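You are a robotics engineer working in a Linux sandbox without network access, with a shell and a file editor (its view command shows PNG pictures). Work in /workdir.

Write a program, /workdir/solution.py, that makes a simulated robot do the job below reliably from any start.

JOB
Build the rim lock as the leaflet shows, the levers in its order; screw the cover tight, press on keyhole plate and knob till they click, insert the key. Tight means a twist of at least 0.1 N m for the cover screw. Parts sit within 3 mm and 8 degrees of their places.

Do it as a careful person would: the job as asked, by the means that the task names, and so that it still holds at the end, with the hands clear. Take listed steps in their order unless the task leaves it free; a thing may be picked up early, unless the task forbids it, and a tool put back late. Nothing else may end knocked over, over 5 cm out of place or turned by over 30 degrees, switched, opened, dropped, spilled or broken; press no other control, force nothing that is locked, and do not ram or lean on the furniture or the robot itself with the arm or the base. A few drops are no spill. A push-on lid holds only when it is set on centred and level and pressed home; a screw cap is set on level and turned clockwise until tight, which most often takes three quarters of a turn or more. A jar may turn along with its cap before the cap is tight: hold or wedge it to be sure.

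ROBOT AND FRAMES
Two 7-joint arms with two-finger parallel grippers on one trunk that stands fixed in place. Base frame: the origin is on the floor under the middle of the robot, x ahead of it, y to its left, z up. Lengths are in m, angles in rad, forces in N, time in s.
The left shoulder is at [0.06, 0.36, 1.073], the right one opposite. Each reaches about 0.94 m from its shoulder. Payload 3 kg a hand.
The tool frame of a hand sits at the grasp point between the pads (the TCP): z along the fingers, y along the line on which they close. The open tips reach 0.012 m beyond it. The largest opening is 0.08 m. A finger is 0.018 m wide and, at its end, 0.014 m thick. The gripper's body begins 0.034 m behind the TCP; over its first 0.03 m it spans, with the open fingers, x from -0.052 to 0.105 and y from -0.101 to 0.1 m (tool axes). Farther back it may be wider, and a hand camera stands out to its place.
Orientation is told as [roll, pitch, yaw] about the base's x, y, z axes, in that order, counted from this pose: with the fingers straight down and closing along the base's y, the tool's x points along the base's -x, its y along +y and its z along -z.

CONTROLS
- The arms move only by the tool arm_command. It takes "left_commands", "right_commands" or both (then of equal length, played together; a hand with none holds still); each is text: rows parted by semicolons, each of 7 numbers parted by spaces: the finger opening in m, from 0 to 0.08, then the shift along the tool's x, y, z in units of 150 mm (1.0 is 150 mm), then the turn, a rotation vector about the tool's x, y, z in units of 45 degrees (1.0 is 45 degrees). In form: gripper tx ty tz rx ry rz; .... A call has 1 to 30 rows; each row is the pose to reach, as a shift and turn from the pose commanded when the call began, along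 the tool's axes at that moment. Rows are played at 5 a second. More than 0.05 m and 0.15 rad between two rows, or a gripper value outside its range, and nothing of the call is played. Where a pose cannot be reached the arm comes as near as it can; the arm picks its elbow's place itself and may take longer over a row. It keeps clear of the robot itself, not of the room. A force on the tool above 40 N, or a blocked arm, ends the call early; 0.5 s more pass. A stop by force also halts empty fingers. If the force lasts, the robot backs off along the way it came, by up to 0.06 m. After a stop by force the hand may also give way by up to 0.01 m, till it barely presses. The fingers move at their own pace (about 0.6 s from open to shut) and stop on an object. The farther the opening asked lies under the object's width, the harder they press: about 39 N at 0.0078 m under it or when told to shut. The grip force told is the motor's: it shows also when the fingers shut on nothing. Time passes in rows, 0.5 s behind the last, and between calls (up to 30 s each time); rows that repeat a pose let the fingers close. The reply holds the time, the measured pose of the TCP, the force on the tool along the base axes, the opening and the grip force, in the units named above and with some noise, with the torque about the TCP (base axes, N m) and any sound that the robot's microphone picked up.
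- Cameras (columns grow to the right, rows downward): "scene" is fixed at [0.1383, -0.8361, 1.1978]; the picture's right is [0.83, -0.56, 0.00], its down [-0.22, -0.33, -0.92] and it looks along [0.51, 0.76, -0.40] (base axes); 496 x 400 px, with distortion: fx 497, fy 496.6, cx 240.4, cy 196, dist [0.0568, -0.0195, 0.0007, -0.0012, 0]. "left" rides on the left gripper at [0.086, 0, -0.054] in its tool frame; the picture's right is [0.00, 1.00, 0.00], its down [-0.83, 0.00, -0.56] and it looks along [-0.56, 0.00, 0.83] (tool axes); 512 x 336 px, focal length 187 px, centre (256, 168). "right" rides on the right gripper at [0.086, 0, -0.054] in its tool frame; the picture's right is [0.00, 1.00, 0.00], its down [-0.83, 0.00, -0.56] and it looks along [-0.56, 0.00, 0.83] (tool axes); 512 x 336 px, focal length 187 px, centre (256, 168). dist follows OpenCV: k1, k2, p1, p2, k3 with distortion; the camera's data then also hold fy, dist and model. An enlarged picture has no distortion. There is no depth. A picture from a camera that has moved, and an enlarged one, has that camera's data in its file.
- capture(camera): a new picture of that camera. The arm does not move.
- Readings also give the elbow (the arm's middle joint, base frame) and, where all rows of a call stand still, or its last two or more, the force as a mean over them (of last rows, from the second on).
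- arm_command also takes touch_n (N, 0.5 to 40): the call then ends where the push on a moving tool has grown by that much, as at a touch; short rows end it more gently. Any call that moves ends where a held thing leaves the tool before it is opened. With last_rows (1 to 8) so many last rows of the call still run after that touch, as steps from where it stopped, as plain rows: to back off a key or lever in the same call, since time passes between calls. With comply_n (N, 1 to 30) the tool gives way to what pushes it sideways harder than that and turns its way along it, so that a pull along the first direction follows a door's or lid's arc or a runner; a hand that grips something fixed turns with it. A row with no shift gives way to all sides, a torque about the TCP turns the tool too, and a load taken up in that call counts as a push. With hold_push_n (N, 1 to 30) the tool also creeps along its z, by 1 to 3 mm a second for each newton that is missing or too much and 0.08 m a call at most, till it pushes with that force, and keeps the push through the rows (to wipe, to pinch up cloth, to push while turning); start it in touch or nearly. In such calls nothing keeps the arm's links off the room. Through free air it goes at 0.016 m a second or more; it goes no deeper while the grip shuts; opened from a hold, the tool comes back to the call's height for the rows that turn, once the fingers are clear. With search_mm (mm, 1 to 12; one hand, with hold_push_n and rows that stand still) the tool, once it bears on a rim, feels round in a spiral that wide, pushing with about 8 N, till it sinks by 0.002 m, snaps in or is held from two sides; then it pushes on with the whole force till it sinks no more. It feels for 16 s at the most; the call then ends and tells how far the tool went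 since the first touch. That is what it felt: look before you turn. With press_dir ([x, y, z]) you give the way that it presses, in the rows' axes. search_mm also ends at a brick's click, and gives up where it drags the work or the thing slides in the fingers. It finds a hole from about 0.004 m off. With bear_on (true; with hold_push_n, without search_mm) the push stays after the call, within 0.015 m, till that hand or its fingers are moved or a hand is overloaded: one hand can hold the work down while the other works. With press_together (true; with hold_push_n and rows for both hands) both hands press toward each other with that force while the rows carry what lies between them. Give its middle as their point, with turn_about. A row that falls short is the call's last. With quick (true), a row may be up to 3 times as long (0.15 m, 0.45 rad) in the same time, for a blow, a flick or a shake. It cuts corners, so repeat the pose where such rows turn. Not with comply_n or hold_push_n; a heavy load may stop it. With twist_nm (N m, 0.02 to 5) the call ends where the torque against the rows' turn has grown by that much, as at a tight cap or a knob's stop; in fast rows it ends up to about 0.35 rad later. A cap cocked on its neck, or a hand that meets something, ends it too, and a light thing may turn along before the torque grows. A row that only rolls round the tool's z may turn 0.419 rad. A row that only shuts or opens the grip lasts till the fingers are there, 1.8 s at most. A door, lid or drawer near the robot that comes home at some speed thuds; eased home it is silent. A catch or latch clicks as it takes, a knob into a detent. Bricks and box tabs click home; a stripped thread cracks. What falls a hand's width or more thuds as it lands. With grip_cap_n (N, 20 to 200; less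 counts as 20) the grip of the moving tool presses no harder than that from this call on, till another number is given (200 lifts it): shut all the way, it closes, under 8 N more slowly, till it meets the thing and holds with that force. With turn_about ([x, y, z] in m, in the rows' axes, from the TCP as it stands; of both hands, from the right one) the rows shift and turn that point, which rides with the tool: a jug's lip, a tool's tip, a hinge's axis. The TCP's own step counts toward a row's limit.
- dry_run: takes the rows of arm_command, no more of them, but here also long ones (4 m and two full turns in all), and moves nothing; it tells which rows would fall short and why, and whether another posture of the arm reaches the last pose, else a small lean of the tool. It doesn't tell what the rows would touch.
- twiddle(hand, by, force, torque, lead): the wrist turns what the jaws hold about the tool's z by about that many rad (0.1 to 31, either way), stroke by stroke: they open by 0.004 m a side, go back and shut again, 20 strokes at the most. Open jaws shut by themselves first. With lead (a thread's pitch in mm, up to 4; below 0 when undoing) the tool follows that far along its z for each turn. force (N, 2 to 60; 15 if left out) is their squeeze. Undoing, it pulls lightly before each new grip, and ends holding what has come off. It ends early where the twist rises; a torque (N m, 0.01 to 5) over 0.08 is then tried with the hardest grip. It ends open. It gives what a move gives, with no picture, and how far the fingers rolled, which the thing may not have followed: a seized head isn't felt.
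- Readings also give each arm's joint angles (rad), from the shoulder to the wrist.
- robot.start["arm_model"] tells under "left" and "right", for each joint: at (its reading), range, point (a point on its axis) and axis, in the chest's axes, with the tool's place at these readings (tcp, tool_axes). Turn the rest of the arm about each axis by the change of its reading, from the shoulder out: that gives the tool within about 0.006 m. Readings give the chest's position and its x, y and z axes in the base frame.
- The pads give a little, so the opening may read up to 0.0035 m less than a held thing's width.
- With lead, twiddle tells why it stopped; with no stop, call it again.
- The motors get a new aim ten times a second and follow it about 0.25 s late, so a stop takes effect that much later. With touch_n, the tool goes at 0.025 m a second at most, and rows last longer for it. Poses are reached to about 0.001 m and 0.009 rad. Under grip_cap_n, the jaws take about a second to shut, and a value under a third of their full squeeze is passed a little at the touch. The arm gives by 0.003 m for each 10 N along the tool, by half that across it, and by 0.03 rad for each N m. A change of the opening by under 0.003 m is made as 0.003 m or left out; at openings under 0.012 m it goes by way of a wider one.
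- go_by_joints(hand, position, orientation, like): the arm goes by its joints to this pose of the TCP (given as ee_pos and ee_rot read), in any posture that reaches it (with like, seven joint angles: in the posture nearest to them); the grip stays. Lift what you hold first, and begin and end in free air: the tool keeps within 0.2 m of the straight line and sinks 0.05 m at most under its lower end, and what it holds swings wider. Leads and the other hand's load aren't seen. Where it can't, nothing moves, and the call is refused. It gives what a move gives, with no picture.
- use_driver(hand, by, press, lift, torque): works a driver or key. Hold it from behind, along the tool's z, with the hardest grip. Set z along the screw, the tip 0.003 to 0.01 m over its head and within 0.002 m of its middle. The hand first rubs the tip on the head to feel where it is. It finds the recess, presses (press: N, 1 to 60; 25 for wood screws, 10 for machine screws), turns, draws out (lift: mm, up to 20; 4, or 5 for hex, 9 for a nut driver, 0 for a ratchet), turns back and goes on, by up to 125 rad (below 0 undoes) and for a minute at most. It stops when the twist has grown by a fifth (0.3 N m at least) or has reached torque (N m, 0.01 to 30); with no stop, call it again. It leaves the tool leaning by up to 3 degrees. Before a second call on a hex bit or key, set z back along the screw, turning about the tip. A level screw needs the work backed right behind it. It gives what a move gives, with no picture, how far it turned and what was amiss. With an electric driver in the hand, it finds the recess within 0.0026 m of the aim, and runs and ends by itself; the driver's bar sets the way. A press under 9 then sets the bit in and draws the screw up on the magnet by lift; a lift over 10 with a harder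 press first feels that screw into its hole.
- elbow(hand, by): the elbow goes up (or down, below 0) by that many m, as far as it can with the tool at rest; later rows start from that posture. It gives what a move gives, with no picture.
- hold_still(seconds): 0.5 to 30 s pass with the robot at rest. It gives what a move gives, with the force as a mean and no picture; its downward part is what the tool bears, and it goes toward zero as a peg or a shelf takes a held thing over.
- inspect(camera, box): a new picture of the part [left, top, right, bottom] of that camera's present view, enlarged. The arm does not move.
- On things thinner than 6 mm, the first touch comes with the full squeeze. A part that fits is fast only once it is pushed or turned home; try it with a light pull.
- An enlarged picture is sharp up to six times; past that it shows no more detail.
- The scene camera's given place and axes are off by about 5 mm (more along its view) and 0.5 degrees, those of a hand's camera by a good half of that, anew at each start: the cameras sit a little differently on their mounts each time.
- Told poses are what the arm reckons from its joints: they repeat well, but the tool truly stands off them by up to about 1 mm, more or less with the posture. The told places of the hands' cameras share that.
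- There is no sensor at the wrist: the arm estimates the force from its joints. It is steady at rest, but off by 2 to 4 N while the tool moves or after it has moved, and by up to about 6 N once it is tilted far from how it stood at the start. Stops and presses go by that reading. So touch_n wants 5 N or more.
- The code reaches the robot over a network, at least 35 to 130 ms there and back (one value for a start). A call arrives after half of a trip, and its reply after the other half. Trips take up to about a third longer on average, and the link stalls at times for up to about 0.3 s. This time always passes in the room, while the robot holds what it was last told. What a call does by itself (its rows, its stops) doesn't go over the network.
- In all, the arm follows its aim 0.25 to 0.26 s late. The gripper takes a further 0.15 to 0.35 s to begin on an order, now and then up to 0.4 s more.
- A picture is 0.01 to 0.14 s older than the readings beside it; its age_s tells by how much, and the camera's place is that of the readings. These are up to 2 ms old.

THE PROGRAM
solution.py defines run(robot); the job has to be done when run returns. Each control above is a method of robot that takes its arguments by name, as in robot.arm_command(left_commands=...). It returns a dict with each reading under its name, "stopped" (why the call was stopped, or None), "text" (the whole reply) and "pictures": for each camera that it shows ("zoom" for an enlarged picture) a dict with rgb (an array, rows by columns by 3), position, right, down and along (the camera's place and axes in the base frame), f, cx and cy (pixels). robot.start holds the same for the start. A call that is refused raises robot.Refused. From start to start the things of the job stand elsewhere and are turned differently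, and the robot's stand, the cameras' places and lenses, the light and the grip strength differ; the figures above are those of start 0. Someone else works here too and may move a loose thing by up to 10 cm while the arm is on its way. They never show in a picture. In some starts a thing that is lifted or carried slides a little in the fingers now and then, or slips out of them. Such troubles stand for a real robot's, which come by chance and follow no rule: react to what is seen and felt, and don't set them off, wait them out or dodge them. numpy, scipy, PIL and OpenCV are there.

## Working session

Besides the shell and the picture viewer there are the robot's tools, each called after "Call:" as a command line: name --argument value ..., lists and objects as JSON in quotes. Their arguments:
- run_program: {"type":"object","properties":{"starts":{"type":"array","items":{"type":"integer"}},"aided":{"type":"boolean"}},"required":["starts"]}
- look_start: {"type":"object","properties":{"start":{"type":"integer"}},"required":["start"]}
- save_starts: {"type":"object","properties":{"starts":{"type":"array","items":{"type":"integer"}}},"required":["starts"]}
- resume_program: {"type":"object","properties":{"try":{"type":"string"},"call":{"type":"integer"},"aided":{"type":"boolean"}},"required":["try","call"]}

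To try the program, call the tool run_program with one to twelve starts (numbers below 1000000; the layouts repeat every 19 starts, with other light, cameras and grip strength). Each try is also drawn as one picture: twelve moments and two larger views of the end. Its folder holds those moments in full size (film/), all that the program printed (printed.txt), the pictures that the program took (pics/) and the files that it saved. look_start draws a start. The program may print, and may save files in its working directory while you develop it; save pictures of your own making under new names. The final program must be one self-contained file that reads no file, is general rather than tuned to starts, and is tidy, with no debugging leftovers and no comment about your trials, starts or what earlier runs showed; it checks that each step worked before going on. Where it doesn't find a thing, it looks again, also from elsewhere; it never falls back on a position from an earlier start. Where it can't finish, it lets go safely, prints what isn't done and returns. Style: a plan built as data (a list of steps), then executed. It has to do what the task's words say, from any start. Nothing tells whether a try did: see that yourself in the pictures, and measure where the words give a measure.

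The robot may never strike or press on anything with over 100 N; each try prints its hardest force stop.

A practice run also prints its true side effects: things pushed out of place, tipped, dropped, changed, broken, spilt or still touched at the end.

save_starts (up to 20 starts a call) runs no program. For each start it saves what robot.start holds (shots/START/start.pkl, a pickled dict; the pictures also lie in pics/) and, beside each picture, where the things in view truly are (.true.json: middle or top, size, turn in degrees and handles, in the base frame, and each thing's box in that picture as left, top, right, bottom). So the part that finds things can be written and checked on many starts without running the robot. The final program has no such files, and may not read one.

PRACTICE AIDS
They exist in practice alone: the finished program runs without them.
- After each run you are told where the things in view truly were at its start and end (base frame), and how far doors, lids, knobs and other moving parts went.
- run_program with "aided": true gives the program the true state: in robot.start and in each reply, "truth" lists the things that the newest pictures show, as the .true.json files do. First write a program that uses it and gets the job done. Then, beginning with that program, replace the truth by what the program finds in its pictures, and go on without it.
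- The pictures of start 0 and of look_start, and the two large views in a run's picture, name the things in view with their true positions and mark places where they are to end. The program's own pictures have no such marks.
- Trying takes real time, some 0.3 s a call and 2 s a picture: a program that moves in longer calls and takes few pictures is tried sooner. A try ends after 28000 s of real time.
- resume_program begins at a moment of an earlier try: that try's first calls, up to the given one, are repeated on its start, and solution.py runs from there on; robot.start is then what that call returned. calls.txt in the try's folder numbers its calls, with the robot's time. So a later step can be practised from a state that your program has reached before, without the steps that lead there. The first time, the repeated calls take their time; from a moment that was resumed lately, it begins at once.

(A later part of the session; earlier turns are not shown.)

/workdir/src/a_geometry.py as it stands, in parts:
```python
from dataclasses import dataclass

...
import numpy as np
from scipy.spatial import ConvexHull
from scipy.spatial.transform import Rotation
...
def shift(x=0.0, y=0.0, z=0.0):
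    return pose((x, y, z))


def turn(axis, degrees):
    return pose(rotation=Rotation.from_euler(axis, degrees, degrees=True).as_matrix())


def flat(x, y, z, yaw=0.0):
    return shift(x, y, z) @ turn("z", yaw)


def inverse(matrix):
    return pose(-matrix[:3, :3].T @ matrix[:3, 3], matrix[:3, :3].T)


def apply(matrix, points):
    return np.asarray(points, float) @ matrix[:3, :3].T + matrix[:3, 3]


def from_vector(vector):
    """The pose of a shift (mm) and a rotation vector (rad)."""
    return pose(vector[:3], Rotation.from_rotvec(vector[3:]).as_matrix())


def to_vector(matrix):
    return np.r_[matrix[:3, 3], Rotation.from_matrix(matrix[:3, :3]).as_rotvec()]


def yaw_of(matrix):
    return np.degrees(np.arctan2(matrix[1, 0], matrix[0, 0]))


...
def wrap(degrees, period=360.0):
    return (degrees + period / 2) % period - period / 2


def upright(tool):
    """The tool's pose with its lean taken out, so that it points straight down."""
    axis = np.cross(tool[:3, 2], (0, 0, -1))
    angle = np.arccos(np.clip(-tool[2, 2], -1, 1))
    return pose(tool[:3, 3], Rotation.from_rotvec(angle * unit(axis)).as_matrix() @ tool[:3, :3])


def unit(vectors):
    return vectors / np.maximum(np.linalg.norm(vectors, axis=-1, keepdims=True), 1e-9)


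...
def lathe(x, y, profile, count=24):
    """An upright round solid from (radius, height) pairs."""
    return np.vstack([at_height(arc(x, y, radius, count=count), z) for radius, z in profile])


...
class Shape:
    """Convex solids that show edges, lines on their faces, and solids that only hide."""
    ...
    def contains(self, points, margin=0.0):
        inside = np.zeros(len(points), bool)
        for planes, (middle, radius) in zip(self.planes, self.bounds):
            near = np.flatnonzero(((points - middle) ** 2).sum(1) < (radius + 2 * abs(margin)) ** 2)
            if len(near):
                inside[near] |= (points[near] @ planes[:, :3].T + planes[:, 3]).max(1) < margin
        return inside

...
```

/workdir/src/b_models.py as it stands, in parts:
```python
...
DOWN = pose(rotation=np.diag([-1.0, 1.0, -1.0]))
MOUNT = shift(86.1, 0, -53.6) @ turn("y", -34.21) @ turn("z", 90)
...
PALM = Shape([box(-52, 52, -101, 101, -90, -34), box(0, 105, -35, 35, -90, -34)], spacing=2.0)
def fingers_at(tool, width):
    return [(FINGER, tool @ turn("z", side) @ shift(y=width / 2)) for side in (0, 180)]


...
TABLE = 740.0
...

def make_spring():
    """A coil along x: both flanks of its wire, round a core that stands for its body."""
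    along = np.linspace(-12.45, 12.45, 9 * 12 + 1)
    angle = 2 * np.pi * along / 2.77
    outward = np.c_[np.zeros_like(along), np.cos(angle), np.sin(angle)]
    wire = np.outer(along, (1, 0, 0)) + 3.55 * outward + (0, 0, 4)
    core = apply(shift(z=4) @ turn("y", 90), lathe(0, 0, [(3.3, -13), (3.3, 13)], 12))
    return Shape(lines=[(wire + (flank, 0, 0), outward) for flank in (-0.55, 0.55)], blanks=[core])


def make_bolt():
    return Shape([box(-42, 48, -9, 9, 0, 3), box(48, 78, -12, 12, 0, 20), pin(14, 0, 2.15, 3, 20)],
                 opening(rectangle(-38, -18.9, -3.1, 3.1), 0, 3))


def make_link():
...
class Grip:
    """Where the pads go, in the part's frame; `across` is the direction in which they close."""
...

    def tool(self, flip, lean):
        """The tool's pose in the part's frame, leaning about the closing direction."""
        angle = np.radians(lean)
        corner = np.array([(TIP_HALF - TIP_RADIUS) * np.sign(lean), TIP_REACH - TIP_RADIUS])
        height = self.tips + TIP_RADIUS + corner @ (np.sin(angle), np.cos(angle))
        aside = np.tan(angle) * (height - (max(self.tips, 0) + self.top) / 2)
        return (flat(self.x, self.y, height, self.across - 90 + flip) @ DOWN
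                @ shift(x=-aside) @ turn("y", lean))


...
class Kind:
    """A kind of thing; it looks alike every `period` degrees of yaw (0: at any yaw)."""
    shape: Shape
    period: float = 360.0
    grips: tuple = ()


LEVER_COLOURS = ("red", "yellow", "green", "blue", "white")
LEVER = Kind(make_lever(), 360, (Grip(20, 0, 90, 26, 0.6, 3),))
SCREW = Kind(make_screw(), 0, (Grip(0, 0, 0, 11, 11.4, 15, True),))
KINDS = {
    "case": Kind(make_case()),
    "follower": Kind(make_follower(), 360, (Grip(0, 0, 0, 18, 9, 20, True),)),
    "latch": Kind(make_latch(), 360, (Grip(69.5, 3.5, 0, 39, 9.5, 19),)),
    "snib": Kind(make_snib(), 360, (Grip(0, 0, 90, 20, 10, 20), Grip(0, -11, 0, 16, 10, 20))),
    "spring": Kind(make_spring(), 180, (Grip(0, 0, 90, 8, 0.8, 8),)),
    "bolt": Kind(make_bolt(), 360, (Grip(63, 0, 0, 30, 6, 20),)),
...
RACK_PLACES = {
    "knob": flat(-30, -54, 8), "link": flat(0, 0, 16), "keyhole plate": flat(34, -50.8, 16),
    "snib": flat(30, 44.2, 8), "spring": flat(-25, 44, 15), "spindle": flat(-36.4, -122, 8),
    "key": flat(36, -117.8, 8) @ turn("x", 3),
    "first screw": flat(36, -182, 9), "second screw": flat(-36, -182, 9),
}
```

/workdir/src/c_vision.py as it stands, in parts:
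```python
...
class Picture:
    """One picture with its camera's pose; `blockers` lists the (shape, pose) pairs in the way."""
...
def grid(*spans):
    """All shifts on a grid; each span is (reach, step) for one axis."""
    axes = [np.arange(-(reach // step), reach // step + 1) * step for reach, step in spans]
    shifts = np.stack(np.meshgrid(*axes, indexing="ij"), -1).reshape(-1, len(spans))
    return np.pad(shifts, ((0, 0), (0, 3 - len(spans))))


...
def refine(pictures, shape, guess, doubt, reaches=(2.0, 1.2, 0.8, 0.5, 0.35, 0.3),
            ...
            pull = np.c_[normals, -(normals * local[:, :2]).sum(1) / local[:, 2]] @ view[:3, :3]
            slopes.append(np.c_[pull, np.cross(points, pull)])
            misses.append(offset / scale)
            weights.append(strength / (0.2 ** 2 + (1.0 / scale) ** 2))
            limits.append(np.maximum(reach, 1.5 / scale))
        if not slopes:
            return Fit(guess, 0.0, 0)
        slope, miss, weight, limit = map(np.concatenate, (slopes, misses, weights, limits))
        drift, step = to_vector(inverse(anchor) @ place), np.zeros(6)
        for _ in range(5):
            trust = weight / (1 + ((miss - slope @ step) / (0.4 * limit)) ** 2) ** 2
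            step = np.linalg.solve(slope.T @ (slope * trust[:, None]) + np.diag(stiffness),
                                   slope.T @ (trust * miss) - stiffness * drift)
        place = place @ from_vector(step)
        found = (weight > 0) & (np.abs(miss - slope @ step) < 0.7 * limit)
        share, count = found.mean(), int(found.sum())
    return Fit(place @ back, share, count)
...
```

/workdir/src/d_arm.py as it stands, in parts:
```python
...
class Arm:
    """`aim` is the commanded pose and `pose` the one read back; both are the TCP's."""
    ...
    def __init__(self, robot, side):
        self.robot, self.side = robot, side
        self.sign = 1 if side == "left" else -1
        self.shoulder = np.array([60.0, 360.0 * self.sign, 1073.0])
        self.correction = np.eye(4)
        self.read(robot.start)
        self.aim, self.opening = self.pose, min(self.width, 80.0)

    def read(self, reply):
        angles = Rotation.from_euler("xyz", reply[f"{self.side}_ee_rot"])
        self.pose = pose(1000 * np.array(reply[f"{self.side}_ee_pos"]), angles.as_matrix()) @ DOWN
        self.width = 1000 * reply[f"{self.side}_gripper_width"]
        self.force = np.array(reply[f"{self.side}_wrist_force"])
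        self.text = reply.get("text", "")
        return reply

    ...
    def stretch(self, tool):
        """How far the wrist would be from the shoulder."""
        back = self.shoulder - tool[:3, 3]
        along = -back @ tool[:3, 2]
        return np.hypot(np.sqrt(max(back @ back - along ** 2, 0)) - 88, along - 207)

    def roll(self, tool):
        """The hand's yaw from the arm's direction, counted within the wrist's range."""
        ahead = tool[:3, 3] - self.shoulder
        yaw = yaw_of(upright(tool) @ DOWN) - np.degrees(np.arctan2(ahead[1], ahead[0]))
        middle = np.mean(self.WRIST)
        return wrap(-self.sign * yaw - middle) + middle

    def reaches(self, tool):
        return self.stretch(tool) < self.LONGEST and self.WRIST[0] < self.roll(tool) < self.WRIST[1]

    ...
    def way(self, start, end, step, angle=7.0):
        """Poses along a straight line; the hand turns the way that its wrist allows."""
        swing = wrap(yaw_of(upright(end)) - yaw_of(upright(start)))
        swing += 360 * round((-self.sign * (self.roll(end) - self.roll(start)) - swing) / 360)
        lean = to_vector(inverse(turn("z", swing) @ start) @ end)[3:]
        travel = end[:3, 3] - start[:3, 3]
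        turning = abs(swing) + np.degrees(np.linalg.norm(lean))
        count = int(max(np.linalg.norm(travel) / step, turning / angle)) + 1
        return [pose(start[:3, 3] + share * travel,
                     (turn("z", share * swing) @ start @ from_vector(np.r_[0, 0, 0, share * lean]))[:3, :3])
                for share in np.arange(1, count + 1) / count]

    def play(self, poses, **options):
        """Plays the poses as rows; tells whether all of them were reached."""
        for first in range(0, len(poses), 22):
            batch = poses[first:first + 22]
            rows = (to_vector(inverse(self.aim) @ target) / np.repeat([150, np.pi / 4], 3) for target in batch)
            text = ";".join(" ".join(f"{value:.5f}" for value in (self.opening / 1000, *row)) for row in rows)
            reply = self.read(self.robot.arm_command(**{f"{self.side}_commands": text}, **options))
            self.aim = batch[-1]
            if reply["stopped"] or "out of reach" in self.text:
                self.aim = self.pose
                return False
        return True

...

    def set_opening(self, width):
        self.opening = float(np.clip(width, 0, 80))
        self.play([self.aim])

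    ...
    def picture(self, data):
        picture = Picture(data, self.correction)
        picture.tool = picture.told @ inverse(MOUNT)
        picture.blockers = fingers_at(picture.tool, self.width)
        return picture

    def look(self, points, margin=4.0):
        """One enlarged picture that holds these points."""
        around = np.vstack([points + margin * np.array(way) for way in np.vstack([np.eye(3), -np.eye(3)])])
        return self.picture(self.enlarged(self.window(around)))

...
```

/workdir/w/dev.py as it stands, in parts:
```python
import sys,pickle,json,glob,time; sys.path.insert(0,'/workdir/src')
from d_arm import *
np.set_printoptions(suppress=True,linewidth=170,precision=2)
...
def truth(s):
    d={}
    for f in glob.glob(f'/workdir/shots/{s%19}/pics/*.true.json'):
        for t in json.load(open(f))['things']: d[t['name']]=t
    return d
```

View /workdir/w/v.png

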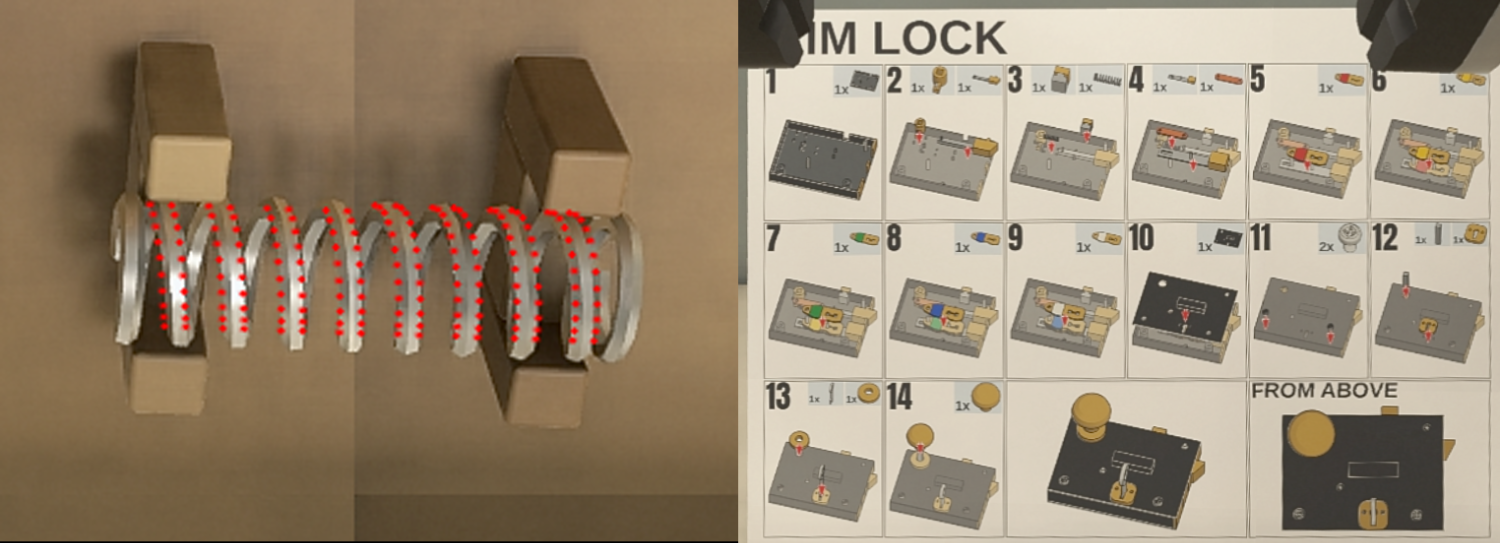

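```bash
cd /workdir && python3 - <<'E'
s=open('src/b_models.py').read()
a=s.index('def make_spring'); b=s.index('def make_bolt')
s=s[:a]+'''def make_spring():
    """A coil along x with closed ends: both flanks of its wire, round a core for its body."""
    def wire(along, angle):
        outward = np.c_[np.zeros_like(angle), np.cos(angle), np.sin(angle)]
        return [(np.outer(along + flank, (1, 0, 0)) + 3.55 * outward + (0, 0, 4), outward)
                for flank in (-0.55, 0.55)]

    along, circle = np.linspace(-12, 12, 97), np.linspace(0, 2 * np.pi, 17)
    lines = wire(along, 2 * np.pi * (along / 3 - 0.25))
    lines += wire(np.full(17, -12.9), circle) + wire(np.full(17, 12.9), circle)
    core = apply(shift(z=4) @ turn("y", 90), lathe(0, 0, [(3.3, -12.3), (3.3, 12.3)], 12))
    return Shape(lines=lines, blanks=[core])


'''+s[b:]
s=s.replace('"spring": flat(-25, 44, 15)','"spring": flat(-26, 44, 15)')
s=s.replace('Grip(0, 0, 90, 8, 0.8, 8)','Grip(0, 0, 90, 8, 1.5, 4.5)')
s=s.replace('''    def tool(self, flip, lean):''','''    def leans(self):
        most = min(35, int(4 * (self.top - self.tips)))
        return [0, *(lean for size in range(3, most + 1, 3) for lean in (size, -size))]

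    def tool(self, flip, lean):''')
s=s.replace('''    grips: tuple = ()
''','''    grips: tuple = ()

    def alike(self, place):
        """All the poses that are the same as this one."""
        return [place @ turn("z", yaw) for yaw in np.arange(0, 360, self.period or 15)]
''')
open('src/b_models.py','w').write(s)
s=open('src/c_vision.py').read()
s=s.replace('''        drift, step = to_vector''','''        weight *= min(1, 60 / max(np.count_nonzero(weight), 1))
        drift, step = to_vector''')
open('src/c_vision.py','w').write(s)
s=open('src/a_geometry.py').read()
s=s.replace('''def inverse(matrix):''','''def lifted(matrix, height):
    return shift(z=height) @ matrix


def inverse(matrix):''')
s+='''

def touching(first, second, margin=0.0):
    """Whether two (shape, pose) pairs come within the margin of each other."""
    (a, place_a), (b, place_b) = first, second
    a_in_b = inverse(place_b) @ place_a
    if np.linalg.norm(apply(a_in_b, a.middle) - b.middle) > a.radius + b.radius + margin:
        return False
    return bool(b.contains(apply(a_in_b, a.points), margin).any()
                or a.contains(apply(inverse(a_in_b), b.points), margin).any())
'''
open('src/a_geometry.py','w').write(s)
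s=open('src/d_arm.py').read()
s=s.replace('''        self.correction = np.eye(4)
        self.read(robot.start)''','''        self.correction, self.offset = np.eye(4), np.zeros(3)
        self.read(robot.start)''')
s=s.replace('''        self.pose = pose(1000 * np.array(reply[f"{self.side}_ee_pos"]), angles.as_matrix()) @ DOWN
''','''        position = 1000 * np.array(reply[f"{self.side}_ee_pos"]) + self.offset
        self.pose = pose(position, angles.as_matrix()) @ DOWN
''')
s=s.replace('''        picture = Picture(data, self.correction)
        picture.tool = picture.told @ inverse(MOUNT)
        picture.blockers = fingers_at(picture.tool, self.width)
        return picture
''','''        """The picture; the arm's poses are shifted to agree with its camera's told place."""
        picture = Picture(data, self.correction)
        picture.tool = picture.told @ inverse(MOUNT)
        change = picture.tool[:3, 3] - self.pose[:3, 3]
        self.offset, self.aim, self.pose = self.offset + change, pose(change) @ self.aim, picture.tool
        picture.blockers = fingers_at(picture.tool, self.width)
        return picture
''')
s=s.replace('''    def set_opening(self, width):''','''    def settle(self, target, within=0.25, tries=4):
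        """Takes out what the joints fall short of the target by."""
        for _ in range(tries):
            miss = to_vector(inverse(self.pose) @ target)
            if np.linalg.norm(miss[:3]) < within and np.linalg.norm(miss[3:]) < np.radians(0.4):
                break
            self.move(self.aim @ from_vector(0.8 * miss))

    def lower(self, depth, force=7.0):
        """Goes straight down by this depth, or till the push has grown by the force."""
        start, depths = self.aim, [0.0]
        while depths[-1] < depth:
            done = depths[-1]
            depths.append(min(depth, done + np.clip(min(done - 3, (depth - done) / 2), 1.2, 4)))
        return self.play([lifted(start, -down) for down in depths[1:] + [depth]], touch_n=force)

    def set_opening(self, width):''')
s=s.replace('''        return [pose(start[:3, 3] + share * travel,
                     (turn("z", share * swing) @ start @ from_vector(np.r_[0, 0, 0, share * lean]))[:3, :3])
                for share in np.arange(1, count + 1) / count]
''','''        poses = [pose(start[:3, 3] + share * travel,
                      (turn("z", share * swing) @ start @ from_vector(np.r_[0, 0, 0, share * lean]))[:3, :3])
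                 for share in np.arange(1, count + 1) / count]
        return [self.within_reach(between) for between in poses[:-1]] + [end]

    def within_reach(self, tool):
        inward = unit((self.shoulder - tool[:3, 3]) * (1, 1, 0))
        return pose(inward * max(self.stretch(tool) - self.LONGEST - 2, 0)) @ tool
''')
s=s.replace("for first in range(0, len(poses), 22):\n            batch = poses[first:first + 22]","for first in range(0, len(poses), 20):\n            batch = poses[first:first + 20]")
open('src/d_arm.py','w').write(s)
E
cat > src/e_bench.py <<'E'
from d_arm import *

# ----------------------------------------------------------------------------
# What is known of the things on the bench, and which grasps that leaves
# ----------------------------------------------------------------------------


class Setback(Exception):
    """Something did not go as planned; the step starts again from a fresh look."""


@dataclass
class Grasp:
    """`tool` is the tool's pose in the part's frame; the part goes from `source` to `target`."""
    grip: Grip
    tool: np.ndarray
    source: np.ndarray
    target: np.ndarray
    opening: float


class Bench:
    """`loose` holds poses in the base frame, `built` the poses of fitted parts in the case."""

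    FRONT = 590.0
    RELEASE = 3.2

    def __init__(self):
        self.loose, self.built = {}, {}

    def pose(self, name):
        return self.loose["case"] @ self.built[name] if name in self.built else self.loose[name]

    def bodies(self, *without):
        return [(KINDS[name].shape, self.pose(name))
                for name in (*self.loose, *self.built) if name not in without]

    def in_the_way(self, bodies, without, margin):
        others = self.bodies(*without)
        return any(apply(place, shape.corners)[:, 2].min() < TABLE + min(margin, 5) - 1.5
                   or any(touching((shape, place), other, margin) for other in others)
                   for shape, place in bodies)

    def has_room(self, arm, name, tool, opening):
        """Whether the hand can come straight down to this pose."""
        if not (arm.reaches(tool) and arm.reaches(lifted(tool, 60))):
            return False
        if self.in_the_way([(PALM, tool)], [name], 2.5):
            return False
        return not any(self.in_the_way(fingers_at(lifted(tool, height), opening), [name], 0.1)
                       for height in (0, 5, 12, 24))

    def holds(self, name):
        """The ways to hold a part as (grip, tool pose), the plainest first."""
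        ranked = [(8 * rank + max(lean, -2.5 * lean), grip, flip, lean)
                  for rank, grip in enumerate(KINDS[name].grips) for flip in (0, 180) for lean in grip.leans()]
        return [(grip, grip.tool(flip, lean)) for _, grip, flip, lean in sorted(ranked, key=lambda row: row[0])]

    def easiest(self, arm, name, place, tool, openings):
        """Among the part's alike poses, one that leaves the hand room, and the opening for it."""
        places = sorted(KINDS[name].alike(place), key=lambda alike: abs(arm.roll(alike @ tool) - 30))
        return next(((alike, opening) for opening in openings for alike in places
                     if self.has_room(arm, name, alike @ tool, opening)), None)

    def grasps(self, arm, name, source, target):
        """The grasps with which this arm can take a part from source to target; None is anywhere."""
        for grip, tool in self.holds(name):
            start, end = (source, 0), (target, 0)
            if source is not None:
                start = self.easiest(arm, name, source, tool, [grip.width + gap for gap in (12, 7, 4)])
            if start and target is not None:
                end = self.easiest(arm, name, target, tool, [grip.width + self.RELEASE])
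            if start and end:
                yield Grasp(grip, tool, start[0], end[0], start[1])

    def free_places(self, name):
        """Poses on the bare table between the arms, those with most room round them first."""
        shape = KINDS[name].shape
        taken = cKDTree(np.vstack([apply(place, other.points)[:, :2] for other, place in self.bodies(name)]))
        outline = shape.points[::1 + len(shape.points) // 60]
        ranked = []
        for yaw in range(-180, 180, 15) if KINDS[name].period else [0]:
            place = flat(680, 20, TABLE, yaw) @ shift(*-shape.middle[:2])
            shifts = grid((90, 10), (110, 10))
            points = apply(place, outline)[:, :2] + shifts[:, None, :2]
            room = np.minimum(taken.query(points)[0], points[..., 0] - self.FRONT + 15).min(1)
            ranked += [(min(gap, 35) - 0.03 * np.linalg.norm(move) - 0.03 * abs(wrap(yaw + 90)), pose(move) @ place)
                       for gap, move in zip(room, shifts) if gap > 6]
        for _, place in sorted(ranked, key=lambda row: -row[0]):
            if not self.in_the_way([(shape, lifted(place, 1))], [name], 0):
                yield place

    def hand_over(self, giver, taker, name, target):
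        """A grasp with which one arm lays a part where the other can take it to the target."""
        taking = list(islice(self.grasps(taker, name, None, target), 4))
        for grasp in islice(self.grasps(giver, name, self.pose(name), None), 4):
            for place in islice(self.free_places(name), 1500):
                end = self.easiest(giver, name, place, grasp.tool, [grasp.grip.width + 12])
                if end and any(self.easiest(taker, name, place, other.tool, [other.grip.width + 12])
                               for other in taking):
                    grasp.target = end[0]
                    return grasp
        return None
E
sed -i 's/^from dataclasses import dataclass$/from dataclasses import dataclass\nfrom itertools import islice, permutations/; s/^from scipy.spatial import ConvexHull$/from scipy.spatial import ConvexHull, cKDTree/' src/a_geometry.py
sed -i 's/^from d_arm import \*/from e_bench import */' w/dev.py
cat > w/t_plan.py <<'E'
from dev import *
class FR: start={f'{s}_{k}':v for s in('left','right') for k,v in dict(ee_rot=[0,0,0],ee_pos=[.6,0,1],gripper_width=.08,wrist_force=[0,0,0]).items()}
L,R=Arm(FR,'left'),Arm(FR,'right')
N={'case':'rim lock case','bolt':'dead bolt','latch':'bevelled latch','follower':'brass follower','cover':'black lock cover','rose':'brass rose',**{f'{c} lever':f'{c} lever' for c in LEVER_COLOURS}}
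SE=[('follower',flat(-50,38,3)),('latch',flat(0,22,3)),('snib',flat(26,54,3)),('spring',flat(-28.3,22,3)),('bolt',flat(0,-14,3)),('link',flat(-29,22,11))]+[(f'{c} lever',flat(-22,-14,6+3*i)) for i,c in enumerate(LEVER_COLOURS)]+[('cover',flat(0,0,24)),('first screw',flat(52,-41,16)),('second screw',flat(-62,-40,16)),('spindle',flat(-50,38,3)),('keyhole plate',flat(10,-38,27)),('rose',flat(-50,38,27)),('key',flat(10,-38,3)),('knob',flat(-50,38,36))]
def desc(a,g,P):
    t=P@g.tool; return '%+d/%d'%(round(np.degrees(np.arcsin(g.tool[2,0]))),round(yaw_of(upright(t)@DOWN)))
for s in map(int,sys.argv[1:]):
    T=truth(s); b=Bench()
    for n,m in N.items():
        t=T[m]; sh=KINDS[n].shape; b.loose[n]=flat(t['centre'][0]*1e3,t['centre'][1]*1e3,t['foot_top_z'][0]*1e3,t['yaw'])@shift(*-sh.middle[:2])
    t=T['copper link']; rk=b.loose['rack']=flat(t['centre'][0]*1e3,t['centre'][1]*1e3,740,t['yaw'])
    for n,P in RACK_PLACES.items(): b.loose[n]=rk@P
    b.loose['mat']=lifted(b.loose['case'],-3); b.loose['tray']=lifted(b.loose['red lever'],-16)@shift(27-50)
    b.loose['leaflet']=flat(930,-139,746,2); b.loose['screwdriver']=flat(625,-70,740,85)
    C=b.loose['case']; d=np.hypot(*(apply(C,(26,54,0))-R.shoulder)[:2]); pull=np.clip(d-785,0,44)
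    w=(inverse(C)[:3,:3]@unit((R.shoulder-C[:3,3])*(1,1,0))); ang=np.clip(np.arctan2(w[0],-w[1]),-.4,.4); b.loose['case']=C@shift(pull*np.sin(ang),-pull*np.cos(ang))
    out=[]; t0=time.time()
    for n,S in SE:
        tg=b.pose('case')@S; g=next(b.grasps(R,n,b.pose(n),tg),None); o=n[:3]+' '
        if not g:
            h=b.hand_over(L,R,n,tg)
            if h: o+='L'+desc(L,h,h.source)+'>'; b.loose[n]=h.target; g=next(b.grasps(R,n,b.pose(n),tg),None)
        out.append(o+(desc(R,g,g.target) if g else 'NONE!!')); del b.loose[n]; b.built[n]=S
    print(s,int(pull),' '.join(out),round(time.time()-t0))
E
cd w && python3 t_plan.py 0 1 3 10 14
```

```text
0 44 fol NONE!! lat L+0/175>+0/21 sni +0/-69 spr +0/111 bol L+15/174>+0/21 lin +0/111 red -6/111 yel L+0/-101>+0/-69 gre +0/111 blu L+0/-101>+0/-69 whi L+0/-101>+0/-69 cov +0/-69 fir -9/36 sec +0/51 spi +0/21 key -3/-159 ros +21/111 key +0/-159 kno +0/21 47
1 28 fol NONE!! lat L+0/163>+0/172 sni +0/82 spr +0/82 bol NONE!! lin +0/82 red L+0/-84>+0/82 yel L+0/-84>+0/82 gre +0/82 blu L+0/-84>+0/82 whi L+0/-84>+0/82 cov +0/82 fir -9/52 sec +0/52 spi +6/172 key -3/172 ros +15/142 key +0/172 kno +6/172 51
3 37 fol NONE!! lat L+0/-176>+0/172 sni +3/172 spr NONE!! bol NONE!! lin +0/82 red -6/82 yel L+0/-94>+0/82 gre +0/82 blu L+0/-94>+0/82 whi L+0/-94>+0/82 cov +0/82 fir -9/52 sec +0/52 spi +3/172 key -3/172 ros +15/127 key +0/172 kno +3/172 58
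10 44 fol NONE!! lat NONE!! sni +3/-180 spr -6/90 bol L+9/177>+0/-180 lin -6/90 red -6/90 yel L+0/-98>+0/90 gre +0/90 blu L+0/-98>+0/90 whi L+0/-98>+0/90 cov +0/90 fir -9/45 sec +0/60 spi +9/-180 key -3/-180 ros +18/150 key +0/-180 kno +9/-180 62
14 44 fol NONE!! lat L+24/-179>+0/-178 sni +0/-178 spr +0/92 bol L+18/-156>+0/-178 lin +0/92 red +0/92 yel L+0/-88>+0/92 gre +0/92 blu L+0/-88>+0/92 whi L+0/-88>+0/92 cov +0/92 fir -9/47 sec +0/62 spi +6/-178 key -3/-178 ros +6/-178 key +0/-178 kno +6/-178 60
```

```bash
cd /workdir && ls && ls src w runs && cat src/a_geometry.py
```

```text
build.py
pics
runs
shots
solution.py
src
start0
w
runs:
002_start0
003_start0
004_start0
005_start0
006_start0
007_start0
008_start0
010_start0

src:
a_geometry.py
b_models.py
c_vision.py
d_arm.py
e_bench.py

w:
case.pkl
dev.py
explore_007.py
fing.pkl
geo_old.py
lib0.py
m_case.py
m_case0.py
m_fing.py
m_left.png
m_left.py
m_right.png
m_right.py
m_scene.png
mod.py
montage.py
t_find.py
t_plan.py
t_spring.py
v.png
v2.png
x_survey.py
from dataclasses import dataclass
from itertools import islice, permutations

import cv2
import numpy as np
from scipy.spatial import ConvexHull, cKDTree
from scipy.spatial.transform import Rotation

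# ----------------------------------------------------------------------------
# Poses (4 x 4 matrices; lengths in mm, angles in degrees unless named otherwise)
# ----------------------------------------------------------------------------


def pose(position=(0, 0, 0), rotation=None):
    matrix = np.eye(4)
    matrix[:3, 3] = position
    if rotation is not None:
        matrix[:3, :3] = rotation
    return matrix


def shift(x=0.0, y=0.0, z=0.0):
    return pose((x, y, z))


def turn(axis, degrees):
    return pose(rotation=Rotation.from_euler(axis, degrees, degrees=True).as_matrix())


def flat(x, y, z, yaw=0.0):
    return shift(x, y, z) @ turn("z", yaw)


def lifted(matrix, height):
    return shift(z=height) @ matrix


def inverse(matrix):
    return pose(-matrix[:3, :3].T @ matrix[:3, 3], matrix[:3, :3].T)


def apply(matrix, points):
    return np.asarray(points, float) @ matrix[:3, :3].T + matrix[:3, 3]


def from_vector(vector):
    """The pose of a shift (mm) and a rotation vector (rad)."""
    return pose(vector[:3], Rotation.from_rotvec(vector[3:]).as_matrix())


def to_vector(matrix):
    return np.r_[matrix[:3, 3], Rotation.from_matrix(matrix[:3, :3]).as_rotvec()]


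def yaw_of(matrix):
    return np.degrees(np.arctan2(matrix[1, 0], matrix[0, 0]))


def tilt_of(matrix):
    return np.degrees(np.arccos(np.clip(matrix[2, 2], -1, 1)))


def wrap(degrees, period=360.0):
    return (degrees + period / 2) % period - period / 2


def upright(tool):
    """The tool's pose with its lean taken out, so that it points straight down."""
    axis = np.cross(tool[:3, 2], (0, 0, -1))
    angle = np.arccos(np.clip(-tool[2, 2], -1, 1))
    return pose(tool[:3, 3], Rotation.from_rotvec(angle * unit(axis)).as_matrix() @ tool[:3, :3])


def unit(vectors):
    return vectors / np.maximum(np.linalg.norm(vectors, axis=-1, keepdims=True), 1e-9)


# ----------------------------------------------------------------------------
# Shapes: unions of convex solids, with lines drawn on their faces
# ----------------------------------------------------------------------------


def at_height(outline, z):
    return np.c_[np.asarray(outline, float), np.full(len(outline), float(z))]


def rectangle(x0, x1, y0, y1):
    return np.array([(x0, y0), (x1, y0), (x1, y1), (x0, y1)], float)


def arc(x, y, radius, start=0.0, end=360.0, count=24):
    angles = np.radians(np.linspace(start, end, count, endpoint=abs(end - start) < 360))
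    return np.c_[x + radius * np.cos(angles), y + radius * np.sin(angles)]


def prism(outline, z0, z1):
    return np.vstack([at_height(outline, z0), at_height(outline, z1)])


def box(x0, x1, y0, y1, z0, z1):
    return prism(rectangle(x0, x1, y0, y1), z0, z1)


def lathe(x, y, profile, count=24):
    """An upright round solid from (radius, height) pairs."""
    return np.vstack([at_height(arc(x, y, radius, count=count), z) for radius, z in profile])


def rounded(x0, x1, y0, y1, radius, count=6):
    return np.vstack([arc(x1 - radius, y1 - radius, radius, 0, 90, count),
                      arc(x0 + radius, y1 - radius, radius, 90, 180, count),
                      arc(x0 + radius, y0 + radius, radius, 180, 270, count),
                      arc(x1 - radius, y0 + radius, radius, 270, 360, count)])


def loop(points, facing=(0.0, 0.0, 1.0)):
    """A closed line on a face: its points, and the way the face looks at each."""
    points = np.vstack([points, points[0]])
    return points, np.tile(facing, (len(points), 1))


def opening(outline, z0, z1):
    """The two rims of a hole through a plate."""
    return [loop(at_height(outline, z1)), loop(at_height(outline, z0), (0.0, 0.0, -1.0))]


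class Shape:
    """Convex solids that show edges, lines on their faces, and solids that only hide."""

    CREASE = np.cos(np.radians(50))

    def __init__(self, solids=(), lines=(), blanks=(), spacing=1.0):
        self.makings = (solids, lines, blanks)
        self.planes, self.bounds = [], []
        edges, offset = [], 0
        for index, corners in enumerate([*solids, *blanks]):
            hull = ConvexHull(corners)
            self.planes.append(np.unique(hull.equations.round(5), axis=0))
            middle = (corners.min(0) + corners.max(0)) / 2
            self.bounds.append((middle, np.linalg.norm(corners - middle, axis=1).max()))
            if index < len(solids):
                edges += self._hull_edges(hull, offset)
                offset += len(corners)
        for points, facing in lines:
            edges += [(offset + i, offset + i + 1, facing[i], facing[i], True)
                      for i in range(len(points) - 1)]
            offset += len(points)
        corners = np.vstack([*solids, *(points for points, _ in lines), *blanks])
        self.middle = (corners.min(0) + corners.max(0)) / 2
        self.radius = np.linalg.norm(corners - self.middle, axis=1).max()
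        self.corners = corners[ConvexHull(corners).vertices]
        self._sample(corners, edges, spacing)

    @classmethod
    def joined(cls, placed):
        """One shape from several (shape, pose) pairs."""
        solids, lines, blanks = [], [], []
        for shape, place in placed:
            solids += [apply(place, solid) for solid in shape.makings[0]]
            lines += [(apply(place, points), facing @ place[:3, :3].T) for points, facing in shape.makings[1]]
            blanks += [apply(place, blank) for blank in shape.makings[2]]
        return cls(solids, lines, blanks)

    def _hull_edges(self, hull, offset):
        edges = []
        for face, (triangle, neighbours) in enumerate(zip(hull.simplices, hull.neighbors)):
            for k, other in enumerate(neighbours):
                left, right = hull.equations[face, :3], hull.equations[other, :3]
                if face < other and left @ right < 0.9995:
                    edges.append((offset + triangle[k - 1], offset + triangle[k - 2],
                                  left, right, left @ right < self.CREASE))
        return edges

    def _sample(self, corners, edges, spacing):
        rows = []
        for a, b, left, right, crease in edges:
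            length = np.linalg.norm(corners[a] - corners[b])
            count = int(np.clip(round(length / spacing), 1, 12 + length / (4 * spacing)))
            rows += [(a, b, (i + 0.5) / count, crease, *left, *right) for i in range(count)]
        rows = np.array(rows, float).reshape(-1, 10)
        first, second = (corners[rows[:, i].astype(int)] for i in (0, 1))
        points = first + rows[:, 2:3] * (second - first)
        real = ~self.contains(points, -0.08)
        for face, other in ((rows[:, 4:7], rows[:, 7:10]), (rows[:, 7:10], rows[:, 4:7])):
            beyond = points + 0.2 * unit(other - (other * face).sum(1, keepdims=True) * face)
            goes_on = self.contains(beyond - 0.03 * face) & ~self.contains(beyond + 0.03 * face)
            real &= ~(goes_on & ((other * face).sum(1) < self.CREASE))
        rows = rows[real]
        self.points, self.tangents = points[real], unit(second - first)[real]
        self.crease, self.left, self.right = rows[:, 3] > 0, rows[:, 4:7], rows[:, 7:10]

    def contains(self, points, margin=0.0):
        inside = np.zeros(len(points), bool)
        for planes, (middle, radius) in zip(self.planes, self.bounds):
            near = np.flatnonzero(((points - middle) ** 2).sum(1) < (radius + 2 * abs(margin)) ** 2)
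            if len(near):
                inside[near] |= (points[near] @ planes[:, :3].T + planes[:, 3]).max(1) < margin
        return inside

    def hides(self, points, eye, margin=-0.08):
        """Which of the points lie behind this shape, seen from the eye (all in its frame)."""
        hidden = np.zeros(len(points), bool)
        rays = eye - points
        lengths = np.maximum((rays ** 2).sum(1), 1e-9)

        def passes(middle, radius):
            nearest = np.clip(((middle - points) * rays).sum(1) / lengths, 0, 1)
            miss = points + nearest[:, None] * rays - middle
            return (miss ** 2).sum(1) < (radius + abs(margin)) ** 2

        if not passes(self.middle, self.radius).any():
            return hidden
        for planes, bound in zip(self.planes, self.bounds):
            near = np.flatnonzero(passes(*bound) & ~hidden)
            if not len(near):
                continue
            height = points[near] @ planes[:, :3].T + planes[:, 3] - margin
            rate = rays[near] @ planes[:, :3].T
            rate[np.abs(rate) < 1e-9] = 1e-9
            crossing = -height / rate
            enter = np.where(rate < 0, crossing, 0).max(1, initial=0)
            leave = np.where(rate > 0, crossing, 1).min(1, initial=1)
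            hidden[near] = enter < leave
        return hidden

    def seen_from(self, eye):
        """Indices of the edge points that show from the eye (in this shape's frame)."""
        sight = eye - self.points
        left, right = (sight * self.left).sum(1) > 0, (sight * self.right).sum(1) > 0
        shown = np.flatnonzero((left != right) | (self.crease & left))
        return shown[~self.hides(self.points[shown], eye)]


def touching(first, second, margin=0.0):
    """Whether two (shape, pose) pairs come within the margin of each other."""
    (a, place_a), (b, place_b) = first, second
    a_in_b = inverse(place_b) @ place_a
    if np.linalg.norm(apply(a_in_b, a.middle) - b.middle) > a.radius + b.radius + margin:
        return False
    return bool(b.contains(apply(a_in_b, a.points), margin).any()
                or a.contains(apply(inverse(a_in_b), b.points), margin).any())
```

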